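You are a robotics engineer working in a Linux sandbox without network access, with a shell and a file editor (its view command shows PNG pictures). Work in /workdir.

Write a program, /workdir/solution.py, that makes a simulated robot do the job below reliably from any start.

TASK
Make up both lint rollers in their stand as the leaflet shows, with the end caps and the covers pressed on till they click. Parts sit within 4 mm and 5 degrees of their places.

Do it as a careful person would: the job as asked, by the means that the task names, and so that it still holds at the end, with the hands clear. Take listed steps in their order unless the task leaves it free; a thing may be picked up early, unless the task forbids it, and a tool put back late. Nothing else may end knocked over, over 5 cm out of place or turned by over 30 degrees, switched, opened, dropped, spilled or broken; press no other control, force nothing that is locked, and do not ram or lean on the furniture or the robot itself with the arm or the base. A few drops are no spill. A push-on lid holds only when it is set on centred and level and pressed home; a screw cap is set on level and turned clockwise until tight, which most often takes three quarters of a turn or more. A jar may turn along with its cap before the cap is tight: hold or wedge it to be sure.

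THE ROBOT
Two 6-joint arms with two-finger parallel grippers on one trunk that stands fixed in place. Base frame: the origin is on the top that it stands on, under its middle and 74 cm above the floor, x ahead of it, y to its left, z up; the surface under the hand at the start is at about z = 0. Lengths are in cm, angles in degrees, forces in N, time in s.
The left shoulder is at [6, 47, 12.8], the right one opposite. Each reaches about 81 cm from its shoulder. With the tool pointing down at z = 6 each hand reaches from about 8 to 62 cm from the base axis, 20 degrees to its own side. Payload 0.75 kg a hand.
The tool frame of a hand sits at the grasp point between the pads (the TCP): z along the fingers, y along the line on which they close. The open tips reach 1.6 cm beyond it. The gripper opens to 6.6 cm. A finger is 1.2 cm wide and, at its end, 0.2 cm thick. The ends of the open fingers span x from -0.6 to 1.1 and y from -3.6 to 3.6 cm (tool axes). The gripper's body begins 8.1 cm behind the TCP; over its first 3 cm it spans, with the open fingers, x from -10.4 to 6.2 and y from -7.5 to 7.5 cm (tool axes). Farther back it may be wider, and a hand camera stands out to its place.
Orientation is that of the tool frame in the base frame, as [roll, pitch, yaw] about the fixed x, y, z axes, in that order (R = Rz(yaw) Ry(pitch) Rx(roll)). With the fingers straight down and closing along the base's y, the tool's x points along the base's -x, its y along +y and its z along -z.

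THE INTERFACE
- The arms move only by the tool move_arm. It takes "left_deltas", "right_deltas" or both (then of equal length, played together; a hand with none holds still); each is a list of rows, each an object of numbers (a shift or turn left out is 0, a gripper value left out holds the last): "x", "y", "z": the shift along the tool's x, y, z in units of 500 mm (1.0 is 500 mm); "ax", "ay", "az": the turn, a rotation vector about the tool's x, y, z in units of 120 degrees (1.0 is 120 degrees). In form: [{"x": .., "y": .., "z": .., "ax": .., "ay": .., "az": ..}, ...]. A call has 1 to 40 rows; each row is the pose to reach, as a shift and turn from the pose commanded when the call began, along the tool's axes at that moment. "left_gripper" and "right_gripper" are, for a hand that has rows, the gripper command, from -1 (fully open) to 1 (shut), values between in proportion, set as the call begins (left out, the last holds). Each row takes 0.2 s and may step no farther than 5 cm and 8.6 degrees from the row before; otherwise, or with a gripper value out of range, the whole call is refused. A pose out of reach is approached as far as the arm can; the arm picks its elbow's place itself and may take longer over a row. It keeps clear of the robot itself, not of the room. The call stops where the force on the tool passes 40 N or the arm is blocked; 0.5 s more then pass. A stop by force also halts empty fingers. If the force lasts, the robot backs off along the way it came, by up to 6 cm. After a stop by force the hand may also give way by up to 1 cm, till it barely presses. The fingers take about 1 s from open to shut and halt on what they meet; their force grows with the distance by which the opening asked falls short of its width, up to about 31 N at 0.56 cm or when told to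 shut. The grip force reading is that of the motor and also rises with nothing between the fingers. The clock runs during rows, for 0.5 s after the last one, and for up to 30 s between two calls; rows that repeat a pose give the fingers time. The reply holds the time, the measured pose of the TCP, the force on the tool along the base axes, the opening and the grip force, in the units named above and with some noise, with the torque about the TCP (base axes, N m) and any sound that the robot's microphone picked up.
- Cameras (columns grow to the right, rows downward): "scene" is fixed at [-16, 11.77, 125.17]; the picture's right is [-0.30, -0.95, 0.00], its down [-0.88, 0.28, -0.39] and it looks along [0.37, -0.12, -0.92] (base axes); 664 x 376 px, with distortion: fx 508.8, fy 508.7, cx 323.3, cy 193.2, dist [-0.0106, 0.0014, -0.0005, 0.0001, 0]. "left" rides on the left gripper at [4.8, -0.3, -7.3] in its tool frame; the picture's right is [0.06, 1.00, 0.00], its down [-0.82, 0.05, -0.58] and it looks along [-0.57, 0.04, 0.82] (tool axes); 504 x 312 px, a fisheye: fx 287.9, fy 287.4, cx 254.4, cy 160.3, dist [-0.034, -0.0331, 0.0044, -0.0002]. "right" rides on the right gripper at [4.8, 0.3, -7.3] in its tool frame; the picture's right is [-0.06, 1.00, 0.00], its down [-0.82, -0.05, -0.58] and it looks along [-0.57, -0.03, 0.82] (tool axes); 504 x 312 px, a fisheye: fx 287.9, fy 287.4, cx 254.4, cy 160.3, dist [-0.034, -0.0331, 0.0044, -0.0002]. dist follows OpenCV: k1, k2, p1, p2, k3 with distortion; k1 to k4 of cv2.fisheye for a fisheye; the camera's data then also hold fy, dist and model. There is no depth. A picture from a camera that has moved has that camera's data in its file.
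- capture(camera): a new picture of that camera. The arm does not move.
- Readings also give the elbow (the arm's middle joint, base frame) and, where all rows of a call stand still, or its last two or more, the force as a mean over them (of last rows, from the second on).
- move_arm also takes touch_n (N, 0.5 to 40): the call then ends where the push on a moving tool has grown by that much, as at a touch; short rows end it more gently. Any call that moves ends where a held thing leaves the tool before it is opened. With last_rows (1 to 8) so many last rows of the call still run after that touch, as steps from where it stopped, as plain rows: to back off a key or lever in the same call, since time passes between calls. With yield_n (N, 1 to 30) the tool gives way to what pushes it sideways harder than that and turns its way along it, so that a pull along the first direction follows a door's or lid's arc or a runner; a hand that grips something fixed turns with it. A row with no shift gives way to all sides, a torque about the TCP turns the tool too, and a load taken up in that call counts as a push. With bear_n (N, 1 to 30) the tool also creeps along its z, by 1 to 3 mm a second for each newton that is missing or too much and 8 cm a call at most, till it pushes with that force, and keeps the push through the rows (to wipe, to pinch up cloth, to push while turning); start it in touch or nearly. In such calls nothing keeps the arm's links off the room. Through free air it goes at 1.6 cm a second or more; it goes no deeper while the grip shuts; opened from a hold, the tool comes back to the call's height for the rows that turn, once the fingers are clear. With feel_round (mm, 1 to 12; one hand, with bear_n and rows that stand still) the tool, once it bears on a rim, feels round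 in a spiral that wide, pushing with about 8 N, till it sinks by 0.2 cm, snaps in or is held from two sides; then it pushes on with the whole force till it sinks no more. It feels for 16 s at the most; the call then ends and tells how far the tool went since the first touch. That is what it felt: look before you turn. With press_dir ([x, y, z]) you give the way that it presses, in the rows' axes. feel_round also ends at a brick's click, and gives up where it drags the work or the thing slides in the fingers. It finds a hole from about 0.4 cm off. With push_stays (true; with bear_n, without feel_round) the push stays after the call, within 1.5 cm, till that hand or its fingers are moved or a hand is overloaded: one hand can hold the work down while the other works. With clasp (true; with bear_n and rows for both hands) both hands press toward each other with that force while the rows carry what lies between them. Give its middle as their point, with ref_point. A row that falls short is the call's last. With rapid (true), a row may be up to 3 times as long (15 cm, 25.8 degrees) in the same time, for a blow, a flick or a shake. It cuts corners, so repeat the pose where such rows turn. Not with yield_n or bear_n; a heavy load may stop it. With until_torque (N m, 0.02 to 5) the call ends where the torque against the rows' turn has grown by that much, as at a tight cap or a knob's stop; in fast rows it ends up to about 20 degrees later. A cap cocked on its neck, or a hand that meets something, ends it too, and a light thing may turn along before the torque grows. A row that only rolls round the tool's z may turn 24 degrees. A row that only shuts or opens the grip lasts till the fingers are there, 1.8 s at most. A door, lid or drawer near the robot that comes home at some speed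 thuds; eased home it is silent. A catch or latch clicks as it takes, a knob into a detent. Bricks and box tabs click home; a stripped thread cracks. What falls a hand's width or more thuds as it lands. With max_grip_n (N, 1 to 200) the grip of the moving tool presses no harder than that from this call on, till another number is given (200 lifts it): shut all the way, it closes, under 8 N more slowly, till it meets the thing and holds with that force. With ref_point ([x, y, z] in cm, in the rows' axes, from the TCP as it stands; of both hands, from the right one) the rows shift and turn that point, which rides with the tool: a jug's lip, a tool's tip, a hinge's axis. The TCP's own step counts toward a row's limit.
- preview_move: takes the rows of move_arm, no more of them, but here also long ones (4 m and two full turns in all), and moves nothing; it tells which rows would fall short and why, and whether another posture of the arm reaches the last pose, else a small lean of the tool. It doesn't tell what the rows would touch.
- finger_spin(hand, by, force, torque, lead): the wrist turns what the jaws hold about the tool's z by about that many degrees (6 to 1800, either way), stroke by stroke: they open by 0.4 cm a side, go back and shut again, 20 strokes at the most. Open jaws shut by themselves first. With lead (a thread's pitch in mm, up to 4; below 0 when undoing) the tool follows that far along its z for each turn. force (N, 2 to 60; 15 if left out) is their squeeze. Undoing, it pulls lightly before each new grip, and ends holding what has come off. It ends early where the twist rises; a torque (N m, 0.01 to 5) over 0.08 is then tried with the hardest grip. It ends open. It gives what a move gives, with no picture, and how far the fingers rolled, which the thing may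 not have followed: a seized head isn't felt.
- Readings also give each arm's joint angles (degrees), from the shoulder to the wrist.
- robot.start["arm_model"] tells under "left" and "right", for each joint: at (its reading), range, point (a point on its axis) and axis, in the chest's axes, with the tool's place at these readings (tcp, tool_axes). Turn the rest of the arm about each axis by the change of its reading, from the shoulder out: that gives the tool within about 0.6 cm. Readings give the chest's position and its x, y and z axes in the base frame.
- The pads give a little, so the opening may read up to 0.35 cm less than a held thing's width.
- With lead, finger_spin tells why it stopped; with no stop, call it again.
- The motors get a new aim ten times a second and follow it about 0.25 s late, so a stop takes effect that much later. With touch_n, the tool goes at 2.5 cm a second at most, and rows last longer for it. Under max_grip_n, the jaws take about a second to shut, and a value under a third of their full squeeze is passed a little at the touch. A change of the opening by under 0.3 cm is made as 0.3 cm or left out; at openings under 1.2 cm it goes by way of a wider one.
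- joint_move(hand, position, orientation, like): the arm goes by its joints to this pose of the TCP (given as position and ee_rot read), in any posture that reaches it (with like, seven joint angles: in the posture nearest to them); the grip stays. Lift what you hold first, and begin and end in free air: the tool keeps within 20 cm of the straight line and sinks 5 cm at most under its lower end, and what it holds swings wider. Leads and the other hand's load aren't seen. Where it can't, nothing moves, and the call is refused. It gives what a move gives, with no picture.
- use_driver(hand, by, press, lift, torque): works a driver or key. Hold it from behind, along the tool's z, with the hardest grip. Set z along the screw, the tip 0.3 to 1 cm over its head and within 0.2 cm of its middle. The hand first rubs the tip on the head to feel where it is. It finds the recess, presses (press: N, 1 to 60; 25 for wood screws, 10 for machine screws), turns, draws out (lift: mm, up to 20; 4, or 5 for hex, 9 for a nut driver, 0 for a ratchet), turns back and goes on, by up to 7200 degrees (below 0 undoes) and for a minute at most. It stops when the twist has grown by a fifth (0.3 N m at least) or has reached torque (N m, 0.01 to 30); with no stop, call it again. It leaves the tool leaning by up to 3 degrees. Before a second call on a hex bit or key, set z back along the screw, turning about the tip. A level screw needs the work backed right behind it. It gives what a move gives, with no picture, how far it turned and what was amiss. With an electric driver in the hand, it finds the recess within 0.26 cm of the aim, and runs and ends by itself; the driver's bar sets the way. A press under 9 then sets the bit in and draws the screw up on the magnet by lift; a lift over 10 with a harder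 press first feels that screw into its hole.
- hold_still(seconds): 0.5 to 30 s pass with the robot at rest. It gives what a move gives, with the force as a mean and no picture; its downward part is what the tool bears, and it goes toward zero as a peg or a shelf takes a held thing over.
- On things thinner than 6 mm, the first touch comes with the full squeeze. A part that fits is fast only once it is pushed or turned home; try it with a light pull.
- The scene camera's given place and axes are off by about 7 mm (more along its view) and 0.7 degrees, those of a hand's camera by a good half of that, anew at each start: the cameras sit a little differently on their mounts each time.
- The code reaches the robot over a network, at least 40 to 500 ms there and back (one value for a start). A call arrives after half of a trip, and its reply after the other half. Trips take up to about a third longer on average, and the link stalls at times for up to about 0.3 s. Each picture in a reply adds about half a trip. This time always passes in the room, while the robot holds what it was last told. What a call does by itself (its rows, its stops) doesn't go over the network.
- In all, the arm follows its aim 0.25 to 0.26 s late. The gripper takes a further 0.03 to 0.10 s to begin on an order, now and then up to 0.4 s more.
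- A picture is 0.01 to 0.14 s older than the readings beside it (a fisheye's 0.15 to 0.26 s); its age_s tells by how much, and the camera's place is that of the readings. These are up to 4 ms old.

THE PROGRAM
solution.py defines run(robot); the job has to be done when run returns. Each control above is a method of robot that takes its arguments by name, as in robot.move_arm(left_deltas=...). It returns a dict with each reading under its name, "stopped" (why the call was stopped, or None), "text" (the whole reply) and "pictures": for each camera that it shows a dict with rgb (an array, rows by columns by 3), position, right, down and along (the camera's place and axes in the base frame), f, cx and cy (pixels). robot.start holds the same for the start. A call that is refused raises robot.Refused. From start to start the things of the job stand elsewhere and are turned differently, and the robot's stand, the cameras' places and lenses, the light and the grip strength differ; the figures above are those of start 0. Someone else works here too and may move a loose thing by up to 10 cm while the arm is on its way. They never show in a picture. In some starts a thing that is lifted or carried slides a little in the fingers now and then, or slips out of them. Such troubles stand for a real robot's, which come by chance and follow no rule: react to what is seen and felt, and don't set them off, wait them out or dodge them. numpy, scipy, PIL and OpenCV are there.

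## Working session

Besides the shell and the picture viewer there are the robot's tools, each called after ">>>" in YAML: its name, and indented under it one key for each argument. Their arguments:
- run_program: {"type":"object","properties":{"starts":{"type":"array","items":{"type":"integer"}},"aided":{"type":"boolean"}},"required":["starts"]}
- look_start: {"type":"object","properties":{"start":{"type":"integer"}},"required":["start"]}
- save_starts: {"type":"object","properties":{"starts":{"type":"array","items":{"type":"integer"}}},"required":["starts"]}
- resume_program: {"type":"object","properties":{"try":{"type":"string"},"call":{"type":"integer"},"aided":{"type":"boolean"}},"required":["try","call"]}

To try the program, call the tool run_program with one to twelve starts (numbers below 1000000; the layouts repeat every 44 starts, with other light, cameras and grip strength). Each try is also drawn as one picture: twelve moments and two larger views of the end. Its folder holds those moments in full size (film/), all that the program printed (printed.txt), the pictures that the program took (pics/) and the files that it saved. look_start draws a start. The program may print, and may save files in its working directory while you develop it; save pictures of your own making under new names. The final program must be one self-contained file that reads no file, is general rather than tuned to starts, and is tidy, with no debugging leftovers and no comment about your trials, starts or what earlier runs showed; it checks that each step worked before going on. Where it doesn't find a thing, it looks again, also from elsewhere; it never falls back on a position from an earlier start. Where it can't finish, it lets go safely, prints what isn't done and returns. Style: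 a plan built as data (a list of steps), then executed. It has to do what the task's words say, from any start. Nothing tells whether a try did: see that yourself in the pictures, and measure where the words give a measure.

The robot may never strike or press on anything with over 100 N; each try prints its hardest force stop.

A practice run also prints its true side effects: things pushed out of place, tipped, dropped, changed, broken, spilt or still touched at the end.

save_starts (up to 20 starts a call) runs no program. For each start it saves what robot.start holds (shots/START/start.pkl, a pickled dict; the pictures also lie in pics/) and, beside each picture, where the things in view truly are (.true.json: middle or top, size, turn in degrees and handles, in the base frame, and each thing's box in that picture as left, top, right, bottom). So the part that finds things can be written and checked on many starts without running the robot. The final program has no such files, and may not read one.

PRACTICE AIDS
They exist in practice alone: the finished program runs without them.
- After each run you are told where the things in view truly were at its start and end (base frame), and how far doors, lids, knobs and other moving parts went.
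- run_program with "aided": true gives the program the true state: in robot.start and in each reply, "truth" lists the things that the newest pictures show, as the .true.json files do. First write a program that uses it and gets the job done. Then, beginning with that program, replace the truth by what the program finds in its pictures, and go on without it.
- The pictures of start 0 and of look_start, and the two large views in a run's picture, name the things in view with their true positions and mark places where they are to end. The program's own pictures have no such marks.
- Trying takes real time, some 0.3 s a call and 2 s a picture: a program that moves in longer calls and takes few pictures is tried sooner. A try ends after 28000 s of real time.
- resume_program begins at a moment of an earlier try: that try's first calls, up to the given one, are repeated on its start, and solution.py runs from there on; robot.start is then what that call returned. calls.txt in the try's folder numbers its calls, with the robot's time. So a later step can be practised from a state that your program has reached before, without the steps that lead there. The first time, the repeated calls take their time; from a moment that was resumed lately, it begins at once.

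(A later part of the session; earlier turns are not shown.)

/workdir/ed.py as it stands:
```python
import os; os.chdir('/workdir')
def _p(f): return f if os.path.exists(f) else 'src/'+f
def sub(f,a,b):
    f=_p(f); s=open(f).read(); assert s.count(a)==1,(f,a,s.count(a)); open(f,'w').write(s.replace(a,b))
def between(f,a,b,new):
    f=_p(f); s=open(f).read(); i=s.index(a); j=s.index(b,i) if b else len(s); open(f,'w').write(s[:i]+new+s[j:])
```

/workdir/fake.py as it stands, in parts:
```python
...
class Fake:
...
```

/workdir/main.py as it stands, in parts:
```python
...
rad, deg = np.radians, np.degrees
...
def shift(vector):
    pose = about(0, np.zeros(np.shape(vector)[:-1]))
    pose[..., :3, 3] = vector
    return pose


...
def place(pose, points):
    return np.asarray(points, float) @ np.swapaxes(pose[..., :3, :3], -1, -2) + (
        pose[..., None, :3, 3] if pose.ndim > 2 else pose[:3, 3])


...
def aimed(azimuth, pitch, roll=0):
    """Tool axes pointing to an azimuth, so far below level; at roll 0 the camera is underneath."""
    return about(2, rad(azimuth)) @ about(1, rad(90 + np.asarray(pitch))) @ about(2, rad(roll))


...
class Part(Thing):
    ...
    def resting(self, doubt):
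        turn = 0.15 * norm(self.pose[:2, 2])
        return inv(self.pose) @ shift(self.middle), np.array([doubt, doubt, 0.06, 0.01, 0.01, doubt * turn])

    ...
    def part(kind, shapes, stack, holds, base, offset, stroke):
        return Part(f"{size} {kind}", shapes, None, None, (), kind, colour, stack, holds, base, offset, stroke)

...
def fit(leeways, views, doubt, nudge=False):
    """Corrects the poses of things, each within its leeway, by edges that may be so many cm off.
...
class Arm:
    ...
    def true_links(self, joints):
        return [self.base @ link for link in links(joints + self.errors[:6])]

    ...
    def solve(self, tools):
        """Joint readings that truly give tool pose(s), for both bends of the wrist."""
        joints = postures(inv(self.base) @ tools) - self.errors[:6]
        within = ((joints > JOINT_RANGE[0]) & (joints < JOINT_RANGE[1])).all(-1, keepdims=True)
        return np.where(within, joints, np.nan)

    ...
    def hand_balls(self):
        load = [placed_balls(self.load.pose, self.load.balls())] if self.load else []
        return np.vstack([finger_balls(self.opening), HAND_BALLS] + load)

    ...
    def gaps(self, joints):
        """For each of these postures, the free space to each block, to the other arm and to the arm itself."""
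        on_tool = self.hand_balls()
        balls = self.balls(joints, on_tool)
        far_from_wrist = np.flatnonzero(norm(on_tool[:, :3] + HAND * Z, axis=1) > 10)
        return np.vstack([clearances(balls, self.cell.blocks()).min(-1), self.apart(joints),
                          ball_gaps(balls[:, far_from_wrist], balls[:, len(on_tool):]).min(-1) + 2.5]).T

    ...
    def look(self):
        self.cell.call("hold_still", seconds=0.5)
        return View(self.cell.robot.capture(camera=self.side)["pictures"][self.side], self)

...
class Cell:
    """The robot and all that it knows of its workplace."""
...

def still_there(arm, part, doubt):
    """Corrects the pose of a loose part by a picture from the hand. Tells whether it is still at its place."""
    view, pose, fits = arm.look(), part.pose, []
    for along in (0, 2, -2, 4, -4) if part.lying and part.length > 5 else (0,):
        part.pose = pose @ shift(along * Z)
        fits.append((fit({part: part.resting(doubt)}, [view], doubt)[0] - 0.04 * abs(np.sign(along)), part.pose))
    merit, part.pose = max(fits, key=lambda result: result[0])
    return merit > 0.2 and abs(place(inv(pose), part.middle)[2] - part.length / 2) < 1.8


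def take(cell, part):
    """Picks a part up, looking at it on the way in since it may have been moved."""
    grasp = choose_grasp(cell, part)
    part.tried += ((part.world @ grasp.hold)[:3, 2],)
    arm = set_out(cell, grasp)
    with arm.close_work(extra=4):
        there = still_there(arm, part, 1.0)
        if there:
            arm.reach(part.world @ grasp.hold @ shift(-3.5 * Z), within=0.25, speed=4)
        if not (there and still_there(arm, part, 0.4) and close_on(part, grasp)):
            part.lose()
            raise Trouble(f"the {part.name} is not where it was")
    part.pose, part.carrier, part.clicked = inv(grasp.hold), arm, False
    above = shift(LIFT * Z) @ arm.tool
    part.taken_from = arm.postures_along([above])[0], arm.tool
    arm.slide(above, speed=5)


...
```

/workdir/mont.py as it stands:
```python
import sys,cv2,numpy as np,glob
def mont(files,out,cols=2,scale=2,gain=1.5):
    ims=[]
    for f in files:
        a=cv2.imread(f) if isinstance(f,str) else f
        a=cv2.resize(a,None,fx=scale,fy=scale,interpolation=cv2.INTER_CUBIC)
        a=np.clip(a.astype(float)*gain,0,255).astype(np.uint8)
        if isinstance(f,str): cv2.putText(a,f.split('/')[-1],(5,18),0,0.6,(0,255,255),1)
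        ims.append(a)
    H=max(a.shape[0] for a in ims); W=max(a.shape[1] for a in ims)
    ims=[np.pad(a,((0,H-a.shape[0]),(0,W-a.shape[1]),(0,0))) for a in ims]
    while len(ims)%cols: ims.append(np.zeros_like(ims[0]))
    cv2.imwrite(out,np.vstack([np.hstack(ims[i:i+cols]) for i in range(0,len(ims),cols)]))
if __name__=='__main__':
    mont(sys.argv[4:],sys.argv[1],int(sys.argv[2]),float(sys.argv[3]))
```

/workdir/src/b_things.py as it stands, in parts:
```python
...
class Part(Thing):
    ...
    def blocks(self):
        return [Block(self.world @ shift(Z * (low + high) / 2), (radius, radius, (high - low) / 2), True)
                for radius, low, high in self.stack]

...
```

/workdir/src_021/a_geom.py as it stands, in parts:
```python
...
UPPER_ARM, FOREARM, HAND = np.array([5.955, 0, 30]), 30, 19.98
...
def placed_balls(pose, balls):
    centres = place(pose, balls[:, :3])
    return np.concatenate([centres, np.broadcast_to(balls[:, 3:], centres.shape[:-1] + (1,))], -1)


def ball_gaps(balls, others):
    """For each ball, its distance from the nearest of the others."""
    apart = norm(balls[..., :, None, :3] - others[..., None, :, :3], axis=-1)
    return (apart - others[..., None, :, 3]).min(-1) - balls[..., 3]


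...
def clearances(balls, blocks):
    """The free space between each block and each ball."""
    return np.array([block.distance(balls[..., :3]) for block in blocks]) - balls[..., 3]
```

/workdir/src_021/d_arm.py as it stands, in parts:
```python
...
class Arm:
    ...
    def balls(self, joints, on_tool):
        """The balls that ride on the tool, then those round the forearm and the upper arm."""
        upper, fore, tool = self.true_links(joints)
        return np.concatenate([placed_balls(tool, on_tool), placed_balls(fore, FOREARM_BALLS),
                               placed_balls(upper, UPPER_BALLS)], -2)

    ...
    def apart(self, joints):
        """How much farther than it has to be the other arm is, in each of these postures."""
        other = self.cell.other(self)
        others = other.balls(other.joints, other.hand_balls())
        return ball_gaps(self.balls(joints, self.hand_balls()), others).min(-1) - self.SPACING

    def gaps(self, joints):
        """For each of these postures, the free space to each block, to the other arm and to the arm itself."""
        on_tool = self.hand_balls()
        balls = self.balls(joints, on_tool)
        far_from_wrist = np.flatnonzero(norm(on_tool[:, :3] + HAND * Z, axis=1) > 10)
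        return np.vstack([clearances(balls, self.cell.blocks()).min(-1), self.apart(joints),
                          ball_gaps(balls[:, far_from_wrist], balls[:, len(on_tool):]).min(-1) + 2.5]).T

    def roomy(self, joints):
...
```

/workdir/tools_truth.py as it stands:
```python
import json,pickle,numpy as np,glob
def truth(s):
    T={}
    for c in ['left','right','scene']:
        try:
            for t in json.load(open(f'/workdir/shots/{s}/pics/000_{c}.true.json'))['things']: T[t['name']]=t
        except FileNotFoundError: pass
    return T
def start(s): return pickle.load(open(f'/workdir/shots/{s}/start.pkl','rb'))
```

```bash
cd /workdir && grep -B4 "not where it was" runs/0{18,19,21}*/log.txt | grep -E "fit |slide" | cut -c1-200
```

```text
runs/019_start1/log.txt-  #644 fit small cover 0.00 moved 0.00 cm 0.0 deg true [10.7, -2.2, 2.1] tilt 90 (#644) err [ 5.93 -3.08  0.63] mis 
runs/019_start1/log.txt-  #645 slide close_work [0.   0.   4.02] left [-0.02  0.05  0.34] 0.5 deg F [-0.6 -0.2 -5.6] w 6.0
runs/019_start2/log.txt-  #517 fit large cover 0.34 moved 0.85 cm 0.6 deg true [33.8, -13.7, 3.4] tilt 90 (#517) err [-0.03 -0.29 -0.24] mis 
runs/019_start2/log.txt-  #518 slide reach [-1.4  -1.23 -3.24] left [-0.03 -0.1   0.18] 0.4 deg F [11.  10.9 -0.8] w 6.59
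runs/019_start2/log.txt-  #520 fit large cover 0.24 moved 0.57 cm 0.4 deg true [33.8, -13.7, 3.4] tilt 90 (#520) err [-0.2  -0.8  -0.44] mis 
runs/019_start2/log.txt-  #521 slide close_work [0.   0.   7.42] left [0.1  0.05 0.12] 0.3 deg F [-1.3 -2.1 -6.2] w 6.59
runs/019_start4/log.txt-  #529 fit large cover 0.07 moved 0.76 cm 0.9 deg true [40.1, -17.6, 3.4] tilt 90 (#529) err [ 4.57 -1.75  0.09] mis 
runs/019_start4/log.txt-  #530 slide close_work [0.   0.   4.14] left [0.08 0.   0.66] 0.9 deg F [-5.6 -5.6 -6.3] w 6.59
runs/021_start50/log.txt-  #630 fit small cover 0.16 moved 1.01 cm 14.7 deg true [39.3, -28.3, 2.9] tilt 90 (#630) err [ 0.44 -1.   -0.06] mis 
runs/021_start50/log.txt-  #631 slide close_work [0. 0. 4.] left [-0.12 -0.04  0.37] 0.2 deg F [-0.5  0.5 -6.7] w 6.0
runs/021_start51/log.txt-  #512 fit large cover 0.06 moved 0.48 cm 3.8 deg true [32.0, -9.0, 3.4] tilt 90 (#512) err [ 1.3  -4.55 -0.03] mis 
runs/021_start51/log.txt-  #513 slide close_work [0.   0.   4.12] left [0.03 0.13 0.11] 0.4 deg F [ 1.9  1.4 -5.9] w 6.6
runs/021_start51/log.txt-  #539 fit large cover 0.09 moved 0.25 cm 0.9 deg true [32.0, -9.0, 3.4] tilt 90 (#539) err [0.12 0.31 0.16] mis 
runs/021_start51/log.txt-  #540 slide close_work [0.   0.   4.04] left [-0.07  0.06  0.06] 0.6 deg F [ 1.4  0.8 -6.5] w 6.6
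runs/021_start51/log.txt-  #557 fit large cover 0.11 moved 0.23 cm 1.1 deg true [32.0, -9.0, 3.4] tilt 90 (#557) err [0.1  0.27 0.17] mis 
runs/021_start51/log.txt-  #558 slide close_work [0.   0.   4.27] left [ 0.    0.08 -0.01] 0.3 deg F [-0.6  0.7 -6.6] w 6.6
runs/021_start51/log.txt-  #574 fit large cover 0.08 moved 0.27 cm 1.0 deg true [32.0, -9.0, 3.4] tilt 90 (#574) err [ 0.32  0.2  -0.04] mis 
runs/021_start51/log.txt-  #575 slide close_work [0.   0.   4.01] left [-0.09  0.2   0.06] 0.3 deg F [ 1.7  0.2 -6.5] w 6.6
runs/021_start54/log.txt-  #435 slide creep [-0.18  0.04 -0.89] left [-0.05  0.   -0.03] 0.3 deg F [ 14.2 -15.9   0.9] w 4.6
runs/021_start54/log.txt-  #436 slide creep [-0.18 -0.   -0.88] left [-0.02 -0.08 -0.26] 0.4 deg F [ 4.3 -3.4  3.4] w 4.6
runs/021_start54/log.txt-  #437 slide creep [-0.14 -0.06 -0.89] left [-0.06  0.08 -0.46] 0.3 deg F [ 2.7 -2.7  5.6] w 4.6
runs/021_start54/log.txt-  #438 slide close_work [0.   0.   9.27] left [0.11 0.13 0.51] 0.3 deg F [-12.6  13.7  -5.3] w 4.6
runs/021_start54/log.txt-  #554 fit large cover 0.14 moved 1.56 cm 6.3 deg true [42.4, -9.7, 3.4] tilt 90 (#554) err [-1.86  2.04 -0.02] mis 
runs/021_start54/log.txt-  #555 slide close_work [0.   0.   4.05] left [ 0.01  0.03 -0.1 ] 0.2 deg F [-15.7  16.2  -5. ] w 6.6
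runs/021_start55/log.txt-  #515 fit large cover 0.04 moved 1.10 cm 0.6 deg true [44.5, -21.2, 3.4] tilt 90 (#515) err [-3.47  3.18 -0.01] mis 
runs/021_start55/log.txt-  #516 slide close_work [0.   0.   4.03] left [0.05 0.03 0.16] 0.4 deg F [-0.7 -0.7 -5.9] w 6.55
runs/021_start55/log.txt-  #536 fit large cover 0.11 moved 0.04 cm 0.7 deg true [44.5, -21.2, 3.4] tilt 90 (#536) err [-0.05 -0.06  0.03] mis 
runs/021_start55/log.txt-  #537 slide close_work [0.   0.   3.99] left [ 0.17 -0.01 -0.13] 0.7 deg F [-1.3  0.9 -6.4] w 6.55
runs/021_start57/log.txt-  #496 fit small cap 0.59 moved 0.13 cm 0.1 deg true [45.7, 21.4, 1.6] tilt 0 (#496) err [-0.08  0.1  -0.02] mis 
runs/021_start57/log.txt-  #497 slide reach [-0.62 -0.51 -3.39] left [-0.01 -0.01 -0.14] 0.3 deg F [ 3.2 -1.8  4.5] w 4.6
runs/021_start57/log.txt-  #499 fit small cap 0.00 moved 0.00 cm 0.0 deg true [42.3, 25.7, 1.6] tilt 0 (#499) err [ 3.32 -4.2  -0.02] mis 
runs/021_start57/log.txt-  #500 slide close_work [0.  0.  7.3] left [-0.04  0.07  0.44] 0.4 deg F [-0.7  0.8 -5.4] w 4.6
runs/021_start57/log.txt-  #609 fit large cover 0.06 moved 0.55 cm 0.8 deg true [38.5, -2.5, 3.4] tilt 90 (#609) err [ 4.36 -1.97  0.02] mis 
runs/021_start57/log.txt-  #610 slide close_work [0.   0.   4.01] left [0.09 0.02 0.07] 0.4 deg F [ 0.8  0.5 -5.6] w 6.6
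runs/021_start66/log.txt-  #432 fit small cap 0.00 moved 0.00 cm 0.0 deg true [39.5, -3.4, 1.6] tilt 0 (#432) err [1.35 5.34 0.01] mis 
runs/021_start66/log.txt-  #433 slide close_work [0.   0.   4.11] left [0.03 0.1  0.09] 0.3 deg F [-15.8 -14.3  -4.6] w 4.61
```

```bash
cd /workdir && python3 - <<'E'
from ed import *
between('g_steps.py','def still_there(','def take(cell, part):','''def still_there(arm, part, doubt, slides=(0,)):
    """Corrects the pose of a loose part by a picture from the hand. Tells whether it is still at its place.

    A move along its own axis hardly shows in its edges, so it may be fitted from several slides that way.
    """
    view, pose, middle, fits = arm.look(), part.pose, part.middle, []
    for slide in slides:
        part.pose = pose @ shift(slide * Z)
        fits.append((fit({part: part.resting(doubt)}, [view], doubt)[0] - 0.04 * bool(slide), part.pose))
    merit, part.pose = max(fits, key=lambda result: result[0])
    return merit > 0.2 and norm(part.middle - middle) < 1.8


''')
sub('g_steps.py','there = still_there(arm, part, 1.0)','there = still_there(arm, part, 1.0, (0, 2, -2, 4, -4) if part.lying else (0,))')
E
sh build.sh; cp main.py solution.py; timeout 550 python3 t10.py > my/o0.txt; tail -30 my/o0.txt
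```

```text
[  7.7 -10.1   3.4] 1
10 -1 ['large cover 0.55 open 5.9 z [-0.3  -0.46 -0.84] y [ 0.76  0.41 -0.5 ]']
[ 17.8 -16.7   2.6] 1
15 1 ['large cover 0.14 open 5.9 z [ 0.3  -0.5  -0.81] y [0.94 0.   0.34]']
[ 17.8 -16.7   2.6] 5
15 -1 ['large cover 0.02 open 5.9 z [ 0.15  0.5  -0.85] y [-0.98 -0.   -0.17]']
[ 15.  -10.4   1.6] 1
24 1 ['large cap 0.20 open 5.6 z [ 0.61  0.35 -0.71] y [-0.5   0.87  0.  ]']
[  6.2 -10.1   1.6] 1
35 1 ['large cap 0.20 open 5.6 z [-0.24 -0.66 -0.71] y [ 0.94 -0.34  0.  ]']
[ 6.8 -9.9  1.6] 1
39 1 ['large cap 0.20 open 4.5 z [-0.24 -0.66 -0.71] y [ 0.94 -0.34  0.  ]']
[16.7 -4.2  1.3] 0
43 1 ['small cap 0.29 open 3.5 z [ 0.15  0.45 -0.88] y [-0.57  0.77  0.3 ]']
```

>>> run_program:
  starts: [60,61]

```text
start 60: the program ran to its end; ended at 48 s after 6 calls; force stops 0; side effects: none; picture: runs/022_start60/film.png
truly, at the start (base frame, cm): large roller handle middle [32.3, 25.9, 4.2], turned -90.0 degrees; large sticky roll middle [36.3, -34.8, 5.8], turned 18.0 degrees; small roller handle middle [31.3, 15.9, 4.2], turned -90.0 degrees; small sticky roll middle [25.7, -28.8, 4.8], turned -56.0 degrees; large end cap middle [45.0, 15.1, 1.6], turned -126.0 degrees; large roller cover middle [45.8, -13.8, 3.4], turned 39.0 degrees; small end cap middle [44.4, -22.1, 1.6], turned 110.0 degrees; small roller cover middle [26.2, -19.3, 2.9], turned 147.0 degrees; lint roller stand middle [29.5, -1.0, 3.3], turned -90.0 degrees; lint roller board middle [32.5, -1.0, 2.2], turned -90.0 degrees; lint roller leaflet middle [62.0, -1.0, 13.3], turned -90.0 degrees
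truly, at the end (base frame, cm): large roller handle middle [32.3, 25.9, 4.2], turned -90.0 degrees; large sticky roll middle [36.3, -34.8, 5.8], turned 18.0 degrees; small roller handle middle [31.3, 15.9, 4.2], turned -90.0 degrees; small sticky roll middle [25.7, -28.8, 4.8], turned -56.0 degrees; large end cap middle [45.0, 15.1, 1.6], turned -126.0 degrees; large roller cover middle [45.8, -13.8, 3.4], turned 39.0 degrees; small end cap middle [44.4, -22.1, 1.6], turned 110.0 degrees; small roller cover middle [26.2, -19.3, 2.9], turned 147.0 degrees; lint roller stand middle [29.5, -1.0, 3.3], turned -90.0 degrees; lint roller board middle [32.5, -1.0, 2.2], turned -90.0 degrees; lint roller leaflet middle [62.0, -1.0, 13.3], turned -90.0 degrees
Could not look over the workplace: there is no free way for the left arm.
Could not look over the workplace: there is no free way for the left arm.
Could not look over the workplace: there is no free way for the left arm.
Could not look over the workplace: there is no free way for the left arm.
Could not look over the workplace: there is no free way for the left arm.
Could not look over the workplace: there is no free way for the left arm.
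Could not clear the hands: there is no free way for the left arm.
Not done: look over the workplace; set the large handle in its place; set the small handle in its place; set the large roll in its place; set the small roll in its place; set the large cap in its place; press the large cap on till it clicks; set the small cap in its place; press the small cap on till it clicks; set the large cover in its place; press the large cover on till it clicks; set the small cover in its place; press the small cover on till it clicks; stand the roller with the large cover upright; stand the roller with the small cover upright; draw the hands back.

start 61: the program ran to its end; ended at 45 s after 6 calls; force stops 0; side effects: none; picture: runs/022_start61/film.png
truly, at the start (base frame, cm): large roller handle middle [27.3, 25.9, 4.2], turned -90.0 degrees; large sticky roll middle [13.3, -16.6, 5.8], turned 63.0 degrees; small roller handle middle [26.3, 15.9, 4.2], turned -90.0 degrees; small sticky roll middle [19.0, -30.5, 4.8], turned 139.0 degrees; large end cap middle [34.3, 9.9, 1.6], turned 164.0 degrees; large roller cover middle [36.1, -21.3, 3.4], turned -170.0 degrees; small end cap middle [42.2, 8.9, 1.6], turned 166.0 degrees; small roller cover middle [25.6, -28.0, 2.9], turned -142.0 degrees; lint roller stand middle [24.5, -1.0, 3.3], turned -90.0 degrees; lint roller board middle [27.5, -1.0, 2.2], turned -90.0 degrees; lint roller leaflet middle [57.0, -1.0, 13.3], turned -90.0 degrees
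truly, at the end (base frame, cm): large roller handle middle [27.3, 25.9, 4.2], turned -90.0 degrees; large sticky roll middle [13.3, -16.6, 5.8], turned 63.0 degrees; small roller handle middle [26.3, 15.9, 4.2], turned -90.0 degrees; small sticky roll middle [19.0, -30.5, 4.8], turned 139.0 degrees; large end cap middle [34.3, 9.9, 1.6], turned 164.0 degrees; large roller cover middle [36.1, -21.3, 3.4], turned -170.0 degrees; small end cap middle [42.2, 8.9, 1.6], turned 166.0 degrees; small roller cover middle [25.6, -28.0, 2.9], turned -142.0 degrees; lint roller stand middle [24.5, -1.0, 3.3], turned -90.0 degrees; lint roller board middle [27.5, -1.0, 2.2], turned -90.0 degrees; lint roller leaflet middle [57.0, -1.0, 13.3], turned -90.0 degrees
Could not look over the workplace: there is no free way for the left arm.
Could not look over the workplace: there is no free way for the left arm.
Could not look over the workplace: there is no free way for the left arm.
Could not look over the workplace: there is no free way for the left arm.
Could not look over the workplace: there is no free way for the left arm.
Could not look over the workplace: there is no free way for the left arm.
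Could not clear the hands: there is no free way for the left arm.
Not done: look over the workplace; set the large handle in its place; set the small handle in its place; set the large roll in its place; set the small roll in its place; set the large cap in its place; press the large cap on till it clicks; set the small cap in its place; press the small cap on till it clicks; set the large cover in its place; press the large cover on till it clicks; set the small cover in its place; press the small cover on till it clicks; stand the roller with the large cover upright; stand the roller with the small cover upright; draw the hands back.
```

```bash
cd /workdir && grep -n "UPPER_BALLS" src_017/*.py src/*.py; grep -n "refused" runs/021_start58/log.txt | cut -c1-400; cat fake.py; cat > t28.py <<'E'
from fake import *
c=Cell(Fake(0)); c.board.pose=c.stand.pose=shift([28,0,0])
a=c.arms[0]; goal=a.solve(shift([32, 0.97 * a.shoulder[1, 3], 32]) @ aimed(0, 90))[0]
print(a.gaps(np.linspace(a.joints,goal,5)))
E
python3 t28.py
```

```text
src_017/a_geom.py:117:UPPER_BALLS = np.array([[0, 0, z, 4.5] for z in np.linspace(9, 30, 4)])
src_017/d_arm.py:72:                               placed_balls(upper, UPPER_BALLS)], -2)
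src/a_geom.py:117:UPPER_BALLS = np.array([[0, 0, z, 4.5] for z in np.linspace(4, 30, 5)])
src/d_arm.py:80:                               placed_balls(upper, UPPER_BALLS)], -2)
51:  #203 refused joint_move it found no way there; nothing moved right [ 43.14 -79.09   0.   149.44   2.89 103.37 -70.46] from [array([-78.9,  20. ,  95.4,  87.2,  49.3,  70.1]), array([ 36.9, -36.7, 131.7,  28.7,  81. , -85.2])]
77:  #243 refused joint_move it found no way there; nothing moved left [ 79.3  -77.99   0.    56.99 -46.43  62.4  -96.94] from [array([-81.3, -34.9,  87.5,  70.7,  53.3,  77.4]), array([ 43.2,  23.8,  65.7,  21.9,  92.9, -85.9])]
88:  #270 refused joint_move it found no way there; nothing moved left [ 22.7   28.16   0.    93.88  97.9  111.2    1.96] from [array([-11.7,   6.7,  91.6, -50.7, 109.8,  -2.4]), array([ 81. ,  10.2,  83.9, -75.2,  48.9,  81.3])]
89:  #276 refused joint_move it found no way there; nothing moved left [ 100.76    7.56    0.    137.32 -110.12  101.67  -19.56] from [array([-69.1,  -8.6, 123.9,  62.2, 105.1,  20.7]), array([ 81.1,  10.4,  83.6, -75.1,  49. ,  81.3])]
127:  #331 refused joint_move it found no way there; nothing moved left [ 32.67  27.77   0.    89.95 105.48  81.65 136.37] from [array([-16.7,   6. ,  89.6, -54.5,  95.4, -69.3]), array([ 78.5,  -0.7,  96.2, -59.2,  57.2,  75.9])]
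164:  #399 refused joint_move it found no way there; nothing moved left [ 100.88   13.76    0.    138.02 -101.77  104.01  -29.87] from [array([-75.8,  11.1, 123.4,  56.4, 101.1,  32.3]), array([66.4, 26.3, 46.5, -3.9, 81.1,  3.1])]
import warnings; warnings.simplefilter('ignore')
from main import *
from tools_truth import *
import time,sys,os
from mont import mont
np.set_printoptions(precision=2,suppress=True,linewidth=200)
class Fake:
    Refused=RuntimeError
    def __init__(s,n): s.start=start(n) if isinstance(n,int) else n
RUNS={int(d.split('start')[1]):d for d in sorted(glob.glob('runs/009*')+glob.glob('runs/010*')) if os.path.exists(d+'/log.pkl')}
def mkview(c,e):
    for a in c.arms: a.joints,a.reading,a.opening=e['states'][a.side]
    v=View(e['pic'],[a for a in c.arms if a.side==e['side']][0]); v.tag=e['tag']; return v
def draw(v,matches=(),things=(),k=2):
    im=cv2.resize(np.clip(v.rgb*1.3,0,255).astype(np.uint8)[...,::-1],None,fx=k,fy=k,interpolation=cv2.INTER_CUBIC)
    def dot(u,col): cv2.circle(im,(int((u[0]+.5)*k),int((u[1]+.5)*k)),1,col,-1)
    for t in list(things)+[m.thing for m in matches if m.view is v]:
        for s in t.shapes:
            for u in v.project(place(t.pose_in(v),v.outline(t,s)[0])): dot(u,(0,255,255))
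    for m in matches:
        if m.view is v:
            for u,e in zip(v.project(place(m.thing.pose_in(v),m.points)),m.errors()): dot(u,(0,255,0) if abs(e)<1 else (0,0,255))
    return im
NAMES={'handle':'roller handle','roll':'sticky roll','cap':'end cap','cover':'roller cover'}
def loadrun(n):
    L=pickle.load(open(RUNS[n]+'/log.pkl','rb')); c=Cell(Fake(L['start'])); e,c.board.pose,c.stand.pose=pickle.load(open(f'my/cal{n}.pkl','rb'))
    for a,x in zip(c.arms,e): a.errors=x
    V=[mkview(c,e) for e in L['log'][1:]]; T=truth(n); W=c.board.pose@shift(-np.array(T['lint roller board']['centre'])*[1,1,0])
    for p in c.parts: p.t=T[p.name.split()[0]+' '+NAMES[p.kind]]; p.c=place(W,p.t['centre'])
    return c,V
def sample(v,P):
    u=v.project(P); ok=v.framed(u)&~v.behind_arms(P); return v.colours(u[None])[0][ok]
[[ 0.3  15.72 29.8   5.5  60.99 12.93 21.45 20.59 27.7   9.47  7.89]
 [ 0.3  15.9  33.91  5.5  67.64 14.3  27.04 26.87 34.37 15.78  7.64]
 [ 0.27 16.03 36.38  5.47 73.65 18.44 32.68 32.81 40.61 22.01  7.4 ]
 [ 0.22 16.09 36.96  5.42 78.27 23.72 38.03 38.22 46.24 27.8   7.18]
 [ 0.14 16.09 36.76  5.34 78.16 29.2  39.31 43.   51.15 32.87  6.96]]
```

```bash
cd /workdir && python3 - <<'E'
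from ed import *
sub('a_geom.py','np.linspace(4, 30, 5)])','np.linspace(9, 30, 4)])')
sub('d_arm.py','''        far_from_wrist = np.flatnonzero(norm(on_tool[:, :3] + HAND * Z, axis=1) > 10)
        return np.vstack([clearances(balls, self.cell.blocks()).min(-1), self.apart(joints),
                          ball_gaps(balls[:, far_from_wrist], balls[:, len(on_tool):]).min(-1) + 2.5]).T
''','''        hand = balls[:, np.flatnonzero(norm(on_tool[:, :3] + HAND * Z, axis=1) > 10)]
        shoulder = placed_balls(self.shoulder, np.array([[0, 0, 1, 7.5]]))
        to_itself = np.minimum(ball_gaps(hand, balls[:, len(on_tool):]), ball_gaps(hand, shoulder)).min(-1) + 2.5
        return np.vstack([clearances(balls, self.cell.blocks()).min(-1), self.apart(joints), to_itself]).T
''')
E
sh build.sh; python3 t28.py; grep -n "TEXT" runs/021_start58/log.txt | grep -v snap | cut -c1-400; grep -n "Could" runs/021_start58/log.txt
```

```text
[[ 5.29 19.75 29.8  10.49 60.99 12.93 21.45 20.59 27.7   9.47  7.89]
 [ 5.29 20.1  33.91 10.49 67.64 14.3  27.04 26.87 34.37 15.78  7.64]
 [ 5.24 20.34 36.38 10.44 73.65 18.44 32.68 32.81 40.61 22.01  7.4 ]
 [ 5.12 20.46 37.07 10.32 78.86 23.72 38.03 38.22 46.24 27.8   7.18]
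 [ 4.94 20.45 36.77 10.14 78.96 29.2  41.78 43.   51.15 32.87  6.96]]
52:  #203 move_arm TEXT ["right hand out of reach, approached as far as the arm can: row 23 (row 23: the arm would meet the robot's body; short by 0.4 cm and 1.0 degrees)"]
53:Could not set the small handle in its place: a move of the right arm ended early (out of reach).
```

```bash
cd /workdir && cat > t28.py <<'E'
from fake import *
c=Cell(Fake(0)); c.board.pose=c.stand.pose=shift([28,0,0])
a=c.arms[1]; q=rad([43.14,-79.09,149.44,2.89,103.37,-70.46])
print(a.gaps(np.array([q,q])), a.true_links(q)[2], ball_gaps(placed_balls(a.true_links(q)[2],a.hand_balls()),placed_balls(a.shoulder,np.array([[0,0,1,7.5]]))).min())
E
python3 t28.py
```

```text
[[-2.   14.46 28.91 72.69  3.2  44.47 37.05 48.63 40.21 54.24 -3.22]
 [-2.   14.46 28.91 72.69  3.2  44.47 37.05 48.63 40.21 54.24 -3.22]] [[  0.42  -0.91   0.05   6.86]
 [ -0.91  -0.41   0.11 -44.85]
 [ -0.08  -0.09  -0.99  14.58]
 [  0.     0.     0.     1.  ]] -5.715911023212668
```

```bash
cd /workdir && cp my/sol_dev.py solution.py && cat solution.py
```

```text
import sys; sys.path.insert(0,'/workdir')
import dev
def run(robot): dev.whole(robot)
```

>>> run_program:
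  starts: [60,61,62,63,64,65,67,68,69,70,71,72]
  aided: true

```text
start 60: the program ran to its end; ended at 968 s after 763 calls; force stops 0; side effects: none; picture: runs/023_start60/film.png
truly, at the start (base frame, cm): large roller handle middle [32.3, 25.9, 4.2], turned -90.0 degrees; large sticky roll middle [36.3, -34.8, 5.8], turned 18.0 degrees; small roller handle middle [31.3, 15.9, 4.2], turned -90.0 degrees; small sticky roll middle [25.7, -28.8, 4.8], turned -56.0 degrees; large end cap middle [45.0, 15.1, 1.6], turned -126.0 degrees; large roller cover middle [45.8, -13.8, 3.4], turned 39.0 degrees; small end cap middle [44.4, -22.1, 1.6], turned 110.0 degrees; small roller cover middle [26.2, -19.3, 2.9], turned 147.0 degrees; lint roller stand middle [29.5, -1.0, 3.3], turned -90.0 degrees; lint roller board middle [32.5, -1.0, 2.2], turned -90.0 degrees; lint roller leaflet middle [62.0, -1.0, 13.3], turned -90.0 degrees
truly, at the end (base frame, cm): large roller handle middle [30.1, 3.8, 12.3], turned -116.0 degrees; large sticky roll middle [30.1, 3.7, 16.6], turned -10.0 degrees; small roller handle middle [30.1, -5.8, 11.3], turned -114.0 degrees; small sticky roll middle [30.1, -5.9, 15.6], turned -62.0 degrees; large end cap middle [30.1, 3.8, 22.5], turned -115.0 degrees; large roller cover middle [30.1, 3.8, 17.4], turned -161.0 degrees; small end cap middle [30.1, -5.8, 20.5], turned 81.0 degrees; small roller cover middle [30.1, -5.8, 16.4], turned -155.0 degrees
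Could not set the large cover in its place: the large cover did not go on.
LEFT t=968 [] RETRIES [('set the large cover in its place', 2)]

start 61: the program ran to its end; ended at 1095 s after 816 calls; force stops 0; side effects: none; picture: runs/023_start61/film.png
truly, at the start (base frame, cm): large roller handle middle [27.3, 25.9, 4.2], turned -90.0 degrees; large sticky roll middle [13.3, -16.6, 5.8], turned 63.0 degrees; small roller handle middle [26.3, 15.9, 4.2], turned -90.0 degrees; small sticky roll middle [19.0, -30.5, 4.8], turned 139.0 degrees; large end cap middle [34.3, 9.9, 1.6], turned 164.0 degrees; large roller cover middle [36.1, -21.3, 3.4], turned -170.0 degrees; small end cap middle [42.2, 8.9, 1.6], turned 166.0 degrees; small roller cover middle [25.6, -28.0, 2.9], turned -142.0 degrees; lint roller stand middle [24.5, -1.0, 3.3], turned -90.0 degrees; lint roller board middle [27.5, -1.0, 2.2], turned -90.0 degrees; lint roller leaflet middle [57.0, -1.0, 13.3], turned -90.0 degrees
truly, at the end (base frame, cm): large roller handle middle [25.1, 3.8, 12.3], turned 137.0 degrees; large sticky roll middle [25.0, 3.8, 16.6], turned -38.0 degrees; small roller handle middle [25.1, -5.8, 11.3], turned 127.0 degrees; small sticky roll middle [25.2, -5.8, 15.6], turned -162.0 degrees; large end cap middle [25.1, 3.8, 22.5], turned -86.0 degrees; large roller cover middle [25.1, 3.8, 17.4], turned -123.0 degrees; small end cap middle [25.1, -5.8, 20.5], turned -164.0 degrees; small roller cover middle [25.1, -5.8, 16.4], turned -93.0 degrees
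Could not set the large cover in its place: the large cover is not where it was.
Could not set the small cover in its place: the small cover is not where it was.
LEFT t=1095 [] RETRIES [('set the large cover in its place', 2), ('set the small cover in its place', 2)]

start 62: the program ran to its end; ended at 1332 s after 828 calls; force stops 0; side effects: none; picture: runs/023_start62/film.png
truly, at the start (base frame, cm): large roller handle middle [32.3, 30.9, 4.2], turned -90.0 degrees; large sticky roll middle [17.0, -10.2, 5.8], turned -160.0 degrees; small roller handle middle [31.3, 20.9, 4.2], turned -90.0 degrees; small sticky roll middle [19.1, -26.6, 4.8], turned -113.0 degrees; large end cap middle [46.9, 21.2, 1.6], turned -83.0 degrees; large roller cover middle [41.1, 8.1, 3.4], turned -153.0 degrees; small end cap middle [49.1, 15.0, 1.4], turned -153.0 degrees; small roller cover middle [42.2, -24.2, 2.9], turned 163.0 degrees; lint roller stand middle [29.5, 4.0, 3.3], turned -90.0 degrees; lint roller board middle [32.5, 4.0, 2.2], turned -90.0 degrees; lint roller leaflet middle [62.1, 9.3, 13.3], turned -90.0 degrees
truly, at the end (base frame, cm): large roller handle middle [30.0, 8.8, 12.3], turned 142.0 degrees; large sticky roll middle [30.0, 8.8, 16.6], turned -160.0 degrees; small roller handle middle [30.1, -0.8, 11.3], turned -115.0 degrees; small sticky roll middle [30.1, -0.8, 15.6], turned -113.0 degrees; large end cap middle [30.0, 8.8, 22.5], turned -171.0 degrees; large roller cover middle [30.0, 8.8, 17.4], turned 85.0 degrees; small end cap middle [30.1, -0.8, 20.5], turned -153.0 degrees; small roller cover middle [30.1, -0.8, 16.4], turned -98.0 degrees
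Could not set the small cover in its place: the small cover is not where it was.
LEFT t=1332 [] RETRIES [('set the small cover in its place', 2)]

start 63: the program ran to its end; ended at 1053 s after 803 calls; force stops 0; side effects: none; picture: runs/023_start63/film.png
truly, at the start (base frame, cm): large roller handle middle [32.3, 25.9, 4.2], turned -90.0 degrees; large sticky roll middle [29.8, -22.1, 5.8], turned -50.0 degrees; small roller handle middle [31.3, 15.9, 4.2], turned -90.0 degrees; small sticky roll middle [23.6, -33.9, 4.8], turned 179.0 degrees; large end cap middle [44.6, 12.3, 1.6], turned -78.0 degrees; large roller cover middle [42.2, 1.6, 3.4], turned -132.0 degrees; small end cap middle [38.9, -11.3, 1.6], turned -167.0 degrees; small roller cover middle [47.2, -29.6, 2.9], turned -141.0 degrees; lint roller stand middle [29.5, -1.0, 3.3], turned -90.0 degrees; lint roller board middle [32.5, -1.0, 2.2], turned -90.0 degrees; lint roller leaflet middle [62.0, -1.0, 13.3], turned -90.0 degrees
truly, at the end (base frame, cm): large roller handle middle [30.1, 3.8, 12.3], turned -112.0 degrees; large sticky roll middle [30.2, 3.8, 16.6], turned 1.0 degrees; small roller handle middle [30.1, -5.8, 11.3], turned -108.0 degrees; small sticky roll middle [30.1, -5.7, 15.6], turned -110.0 degrees; large end cap middle [30.1, 3.8, 22.5], turned 11.0 degrees; large roller cover middle [30.1, 3.8, 17.4], turned 160.0 degrees; small end cap middle [30.1, -5.8, 20.5], turned 135.0 degrees; small roller cover middle [30.1, -5.8, 16.4], turned -148.0 degrees
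LEFT t=1053 [] RETRIES []

start 64: the program ran to its end; ended at 1084 s after 793 calls; force stops 0; side effects: none; picture: runs/023_start64/film.png
truly, at the start (base frame, cm): large roller handle middle [32.3, 26.0, 4.2], turned -90.0 degrees; large sticky roll middle [18.4, -15.3, 5.8], turned -164.0 degrees; small roller handle middle [31.3, 15.9, 4.2], turned -90.0 degrees; small sticky roll middle [19.1, -30.1, 4.8], turned -57.0 degrees; large end cap middle [40.6, 6.4, 1.6], turned -54.0 degrees; large roller cover middle [35.1, -20.1, 3.4], turned -135.0 degrees; small end cap middle [45.5, -9.9, 1.6], turned -140.0 degrees; small roller cover middle [46.8, -26.3, 2.9], turned 138.0 degrees; lint roller stand middle [29.5, -1.0, 3.3], turned -90.0 degrees; lint roller board middle [32.5, -1.0, 2.2], turned -90.0 degrees; lint roller leaflet middle [62.0, -1.0, 13.3], turned -90.0 degrees
truly, at the end (base frame, cm): large roller handle middle [30.1, 3.8, 12.3], turned 143.0 degrees; large sticky roll middle [30.1, 3.8, 16.6], turned -143.0 degrees; small roller handle middle [30.1, -5.8, 11.3], turned -115.0 degrees; small sticky roll middle [30.1, -5.8, 15.6], turned 4.0 degrees; large end cap middle [30.1, 3.8, 22.5], turned -23.0 degrees; large roller cover middle [30.1, 3.8, 17.4], turned 126.0 degrees; small end cap middle [30.1, -5.8, 20.5], turned 102.0 degrees; small roller cover middle [30.1, -5.8, 16.4], turned -160.0 degrees
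Could not set the large cover in its place: the large cover is not where it was.
Could not set the large cover in its place: the large cover is not where it was.
LEFT t=1084 [] RETRIES [('set the large cover in its place', 3)]

start 65: the program ran to its end; ended at 1102 s after 767 calls; force stops 0; side effects: none; picture: runs/023_start65/film.png
truly, at the start (base frame, cm): large roller handle middle [32.3, 25.9, 4.2], turned -90.0 degrees; large sticky roll middle [27.1, -24.2, 5.8], turned 67.0 degrees; small roller handle middle [31.3, 15.9, 4.2], turned -90.0 degrees; small sticky roll middle [19.8, -26.9, 4.8], turned 144.0 degrees; large end cap middle [47.5, -22.8, 1.6], turned 173.0 degrees; large roller cover middle [47.4, -11.8, 3.4], turned 95.0 degrees; small end cap middle [39.5, -17.8, 1.6], turned 144.0 degrees; small roller cover middle [34.9, -30.3, 2.9], turned 175.0 degrees; lint roller stand middle [29.5, -1.0, 3.3], turned -90.0 degrees; lint roller board middle [32.5, -1.0, 2.2], turned -90.0 degrees; lint roller leaflet middle [62.0, -1.0, 13.3], turned -90.0 degrees
truly, at the end (base frame, cm): large roller handle middle [30.1, 3.8, 12.3], turned -117.0 degrees; large sticky roll middle [30.1, 3.8, 16.6], turned -13.0 degrees; small roller handle middle [30.1, -5.8, 11.3], turned 133.0 degrees; small sticky roll middle [30.1, -5.9, 15.6], turned 144.0 degrees; large end cap middle [30.1, 3.8, 22.5], turned -169.0 degrees; large roller cover middle [30.1, 3.8, 17.4], turned -96.0 degrees; small end cap middle [30.1, -5.8, 20.5], turned -156.0 degrees; small roller cover middle [30.1, -5.8, 16.4], turned -112.0 degrees
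Could not set the large cover in its place: the large cover is not where it was.
LEFT t=1102 [] RETRIES [('set the large cover in its place', 2)]

start 67: the program ran to its end; ended at 1159 s after 845 calls; force stops 0; side effects: none; picture: runs/023_start67/film.png
truly, at the start (base frame, cm): large roller handle middle [32.3, 25.9, 4.2], turned -90.0 degrees; large sticky roll middle [31.0, -34.1, 5.8], turned -111.0 degrees; small roller handle middle [31.3, 15.9, 4.2], turned -90.0 degrees; small sticky roll middle [17.1, -32.8, 4.8], turned 66.0 degrees; large end cap middle [46.3, 19.4, 1.6], turned 120.0 degrees; large roller cover middle [36.3, -20.9, 3.4], turned -26.0 degrees; small end cap middle [40.3, 2.8, 1.6], turned -31.0 degrees; small roller cover middle [43.2, -33.7, 2.9], turned -165.0 degrees; lint roller stand middle [29.5, -1.0, 3.3], turned -90.0 degrees; lint roller board middle [32.5, -1.0, 2.2], turned -90.0 degrees; lint roller leaflet middle [62.0, -1.0, 13.3], turned -90.0 degrees
truly, at the end (base frame, cm): large roller handle middle [30.1, 3.8, 12.3], turned -110.0 degrees; large sticky roll middle [30.1, 3.8, 16.6], turned -179.0 degrees; small roller handle middle [30.1, -5.8, 11.3], turned 137.0 degrees; small sticky roll middle [30.1, -5.8, 15.6], turned 127.0 degrees; large end cap middle [30.1, 3.8, 22.5], turned -169.0 degrees; large roller cover middle [30.1, 3.8, 17.4], turned -60.0 degrees; small end cap middle [30.1, -5.8, 20.5], turned -106.0 degrees; small roller cover middle [30.1, -5.8, 16.4], turned -106.0 degrees
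Could not set the small handle in its place: the small handle did not go on.
Could not set the large cover in its place: the large cover is not where it was.
Could not set the small cover in its place: the small cover is not where it was.
LEFT t=1159 [] RETRIES [('set the small handle in its place', 2), ('set the large cover in its place', 2), ('set the small cover in its place', 2)]

start 68: the program ran to its end; ended at 964 s after 800 calls; force stops 0; side effects: none; picture: runs/023_start68/film.png
truly, at the start (base frame, cm): large roller handle middle [32.3, 36.0, 4.2], turned -90.0 degrees; large sticky roll middle [19.7, -0.5, 5.8], turned 40.0 degrees; small roller handle middle [31.3, 25.9, 4.2], turned -90.0 degrees; small sticky roll middle [28.2, -20.4, 4.8], turned 148.0 degrees; large end cap middle [47.5, -1.4, 1.6], turned 59.0 degrees; large roller cover middle [44.7, 19.0, 3.4], turned 88.0 degrees; small end cap middle [43.9, -12.7, 1.6], turned -66.0 degrees; small roller cover middle [26.4, -11.4, 2.9], turned 149.0 degrees; lint roller stand middle [29.5, 9.0, 3.3], turned -90.0 degrees; lint roller board middle [32.5, 9.0, 2.2], turned -90.0 degrees; lint roller leaflet middle [62.0, 6.8, 13.3], turned -90.0 degrees
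truly, at the end (base frame, cm): large roller handle middle [30.1, 13.8, 12.3], turned -87.0 degrees; large sticky roll middle [30.1, 13.8, 16.6], turned 73.0 degrees; small roller handle middle [30.1, 4.2, 11.3], turned -104.0 degrees; small sticky roll middle [30.1, 4.2, 15.6], turned 157.0 degrees; large end cap middle [30.1, 13.8, 22.5], turned 117.0 degrees; large roller cover middle [30.1, 13.8, 17.4], turned -86.0 degrees; small end cap middle [30.1, 4.2, 20.5], turned -27.0 degrees; small roller cover middle [30.1, 4.2, 16.4], turned 169.0 degrees
Could not set the large roll in its place: the large roll did not go on.
Could not set the large cover in its place: the large cover is not where it was.
Could not set the small cover in its place: the small cover is not where it was.
LEFT t=964 [] RETRIES [('set the large roll in its place', 2), ('set the large cover in its place', 2), ('set the small cover in its place', 2)]

start 69: the program ran to its end; ended at 1322 s after 1059 calls; force stops 0; side effects: none; picture: runs/023_start69/film.png
truly, at the start (base frame, cm): large roller handle middle [32.3, 20.9, 4.2], turned -90.0 degrees; large sticky roll middle [18.3, -14.4, 5.8], turned -48.0 degrees; small roller handle middle [31.3, 10.9, 4.2], turned -90.0 degrees; small sticky roll middle [18.4, -29.6, 4.8], turned -177.0 degrees; large end cap middle [47.5, 3.1, 1.6], turned -169.0 degrees; large roller cover middle [40.4, 3.4, 3.4], turned 145.0 degrees; small end cap middle [45.3, -21.6, 1.6], turned -122.0 degrees; small roller cover middle [42.9, -38.9, 2.9], turned 153.0 degrees; lint roller stand middle [29.5, -6.0, 3.3], turned -90.0 degrees; lint roller board middle [32.5, -6.0, 2.2], turned -90.0 degrees; lint roller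 leaflet middle [62.0, -6.0, 13.3], turned -90.0 degrees
truly, at the end (base frame, cm): large roller handle middle [30.1, -1.2, 12.3], turned -117.0 degrees; large sticky roll middle [30.0, -1.2, 16.6], turned -39.0 degrees; small roller handle middle [30.1, -10.8, 11.3], turned -122.0 degrees; small sticky roll middle [30.1, -10.8, 15.6], turned 53.0 degrees; large end cap middle [30.1, -1.2, 22.5], turned 171.0 degrees; large roller cover middle [30.1, -1.2, 17.4], turned 157.0 degrees; small end cap middle [30.1, -10.8, 20.5], turned -132.0 degrees; small roller cover middle [30.1, -10.8, 16.4], turned -159.0 degrees
Could not set the small handle in its place: the small handle did not go on.
Could not set the small handle in its place: the small handle did not go on.
Could not set the small handle in its place: the small handle did not go on.
Could not set the small handle in its place: the small handle cannot be put in as it is held.
Could not set the small handle in its place: the small handle did not go on.
LEFT t=1322 [] RETRIES [('set the small handle in its place', 6)]

start 70: the program ran to its end; ended at 1010 s after 788 calls; force stops 0; side effects: none; picture: runs/023_start70/film.png
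truly, at the start (base frame, cm): large roller handle middle [32.3, 25.9, 4.2], turned -90.0 degrees; large sticky roll middle [18.2, -24.4, 5.8], turned -180.0 degrees; small roller handle middle [31.3, 15.9, 4.2], turned -90.0 degrees; small sticky roll middle [25.9, -32.6, 4.8], turned 66.0 degrees; large end cap middle [46.9, 18.9, 1.6], turned 162.0 degrees; large roller cover middle [39.2, -22.2, 3.4], turned -150.0 degrees; small end cap middle [40.4, 1.8, 1.6], turned 102.0 degrees; small roller cover middle [37.6, -35.3, 2.9], turned -145.0 degrees; lint roller stand middle [29.5, -1.0, 3.3], turned -90.0 degrees; lint roller board middle [32.5, -1.0, 2.2], turned -90.0 degrees; lint roller leaflet middle [62.0, -1.0, 13.3], turned -90.0 degrees
truly, at the end (base frame, cm): large roller handle middle [30.1, 3.8, 12.3], turned -117.0 degrees; large sticky roll middle [30.1, 3.8, 16.6], turned -176.0 degrees; small roller handle middle [30.1, -5.8, 11.3], turned -120.0 degrees; small sticky roll middle [30.1, -5.8, 15.6], turned 126.0 degrees; large end cap middle [30.1, 3.8, 22.5], turned -138.0 degrees; large roller cover middle [30.1, 3.8, 17.4], turned 116.0 degrees; small end cap middle [30.1, -5.8, 20.5], turned -139.0 degrees; small roller cover middle [30.1, -5.8, 16.4], turned -172.0 degrees
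Could not set the large cover in its place: the large cover is not where it was.
LEFT t=1010 [] RETRIES [('set the large cover in its place', 2)]

start 71: the program ran to its end; ended at 1105 s after 901 calls; force stops 0; side effects: none; picture: runs/023_start71/film.png
truly, at the start (base frame, cm): large roller handle middle [32.3, 25.9, 4.2], turned -90.0 degrees; large sticky roll middle [32.3, -34.2, 5.8], turned 60.0 degrees; small roller handle middle [31.3, 15.9, 4.2], turned -90.0 degrees; small sticky roll middle [26.4, -24.7, 4.8], turned -108.0 degrees; large end cap middle [39.6, 9.5, 1.6], turned 117.0 degrees; large roller cover middle [40.8, -14.8, 3.4], turned -31.0 degrees; small end cap middle [37.5, 0.6, 1.6], turned -119.0 degrees; small roller cover middle [18.4, -14.7, 2.9], turned -171.0 degrees; lint roller stand middle [29.5, -1.0, 3.3], turned -90.0 degrees; lint roller board middle [32.5, -1.0, 2.2], turned -90.0 degrees; lint roller leaflet middle [62.0, -1.0, 13.3], turned -90.0 degrees
truly, at the end (base frame, cm): large roller handle middle [30.1, 3.8, 12.3], turned 142.0 degrees; large sticky roll middle [30.0, 3.8, 16.6], turned 0.0 degrees; small roller handle middle [30.1, -5.8, 11.3], turned -114.0 degrees; small sticky roll middle [30.2, -5.9, 15.6], turned -108.0 degrees; large end cap middle [30.1, 3.8, 22.5], turned 128.0 degrees; large roller cover middle [30.1, 3.8, 17.4], turned -49.0 degrees; small end cap middle [30.1, -5.8, 20.5], turned -7.0 degrees; small roller cover middle [30.1, -5.8, 16.4], turned -171.0 degrees
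Could not set the small cap in its place: the small cap cannot be put in as it is held.
Could not set the small cap in its place: the small cap cannot be put in as it is held.
Could not set the small cap in its place: the small cap is not where it was.
Could not set the large cover in its place: the large cover is not where it was.
LEFT t=1105 [] RETRIES [('set the small cap in its place', 4), ('set the large cover in its place', 2)]

start 72: the program ran to its end; ended at 1219 s after 836 calls; force stops 0; side effects: none; picture: runs/023_start72/film.png
truly, at the start (base frame, cm): large roller handle middle [32.3, 25.9, 4.2], turned -90.0 degrees; large sticky roll middle [29.0, -27.1, 5.8], turned -40.0 degrees; small roller handle middle [31.3, 15.9, 4.2], turned -90.0 degrees; small sticky roll middle [17.2, -30.8, 4.8], turned 27.0 degrees; large end cap middle [46.4, -13.6, 1.6], turned 12.0 degrees; large roller cover middle [42.7, 7.0, 3.4], turned 69.0 degrees; small end cap middle [44.2, -8.3, 1.6], turned 76.0 degrees; small roller cover middle [45.8, -23.8, 2.9], turned -148.0 degrees; lint roller stand middle [29.5, -1.0, 3.3], turned -90.0 degrees; lint roller board middle [32.5, -1.0, 2.2], turned -90.0 degrees; lint roller leaflet middle [62.1, -2.2, 13.3], turned -90.0 degrees
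truly, at the end (base frame, cm): large roller handle middle [30.1, 3.8, 12.3], turned 143.0 degrees; large sticky roll middle [30.1, 3.8, 16.6], turned -120.0 degrees; small roller handle middle [30.1, -5.8, 11.3], turned -124.0 degrees; small sticky roll middle [30.1, -5.8, 15.6], turned -104.0 degrees; large end cap middle [30.1, 3.8, 22.5], turned 170.0 degrees; large roller cover middle [30.1, 3.8, 17.4], turned -121.0 degrees; small end cap middle [30.1, -5.8, 20.5], turned -65.0 degrees; small roller cover middle [30.1, -5.8, 16.4], turned -104.0 degrees
Could not set the large cover in its place: the large cover is not where it was.
Could not set the small cover in its place: the small cover is not where it was.
LEFT t=1219 [] RETRIES [('set the large cover in its place', 2), ('set the small cover in its place', 2)]
```

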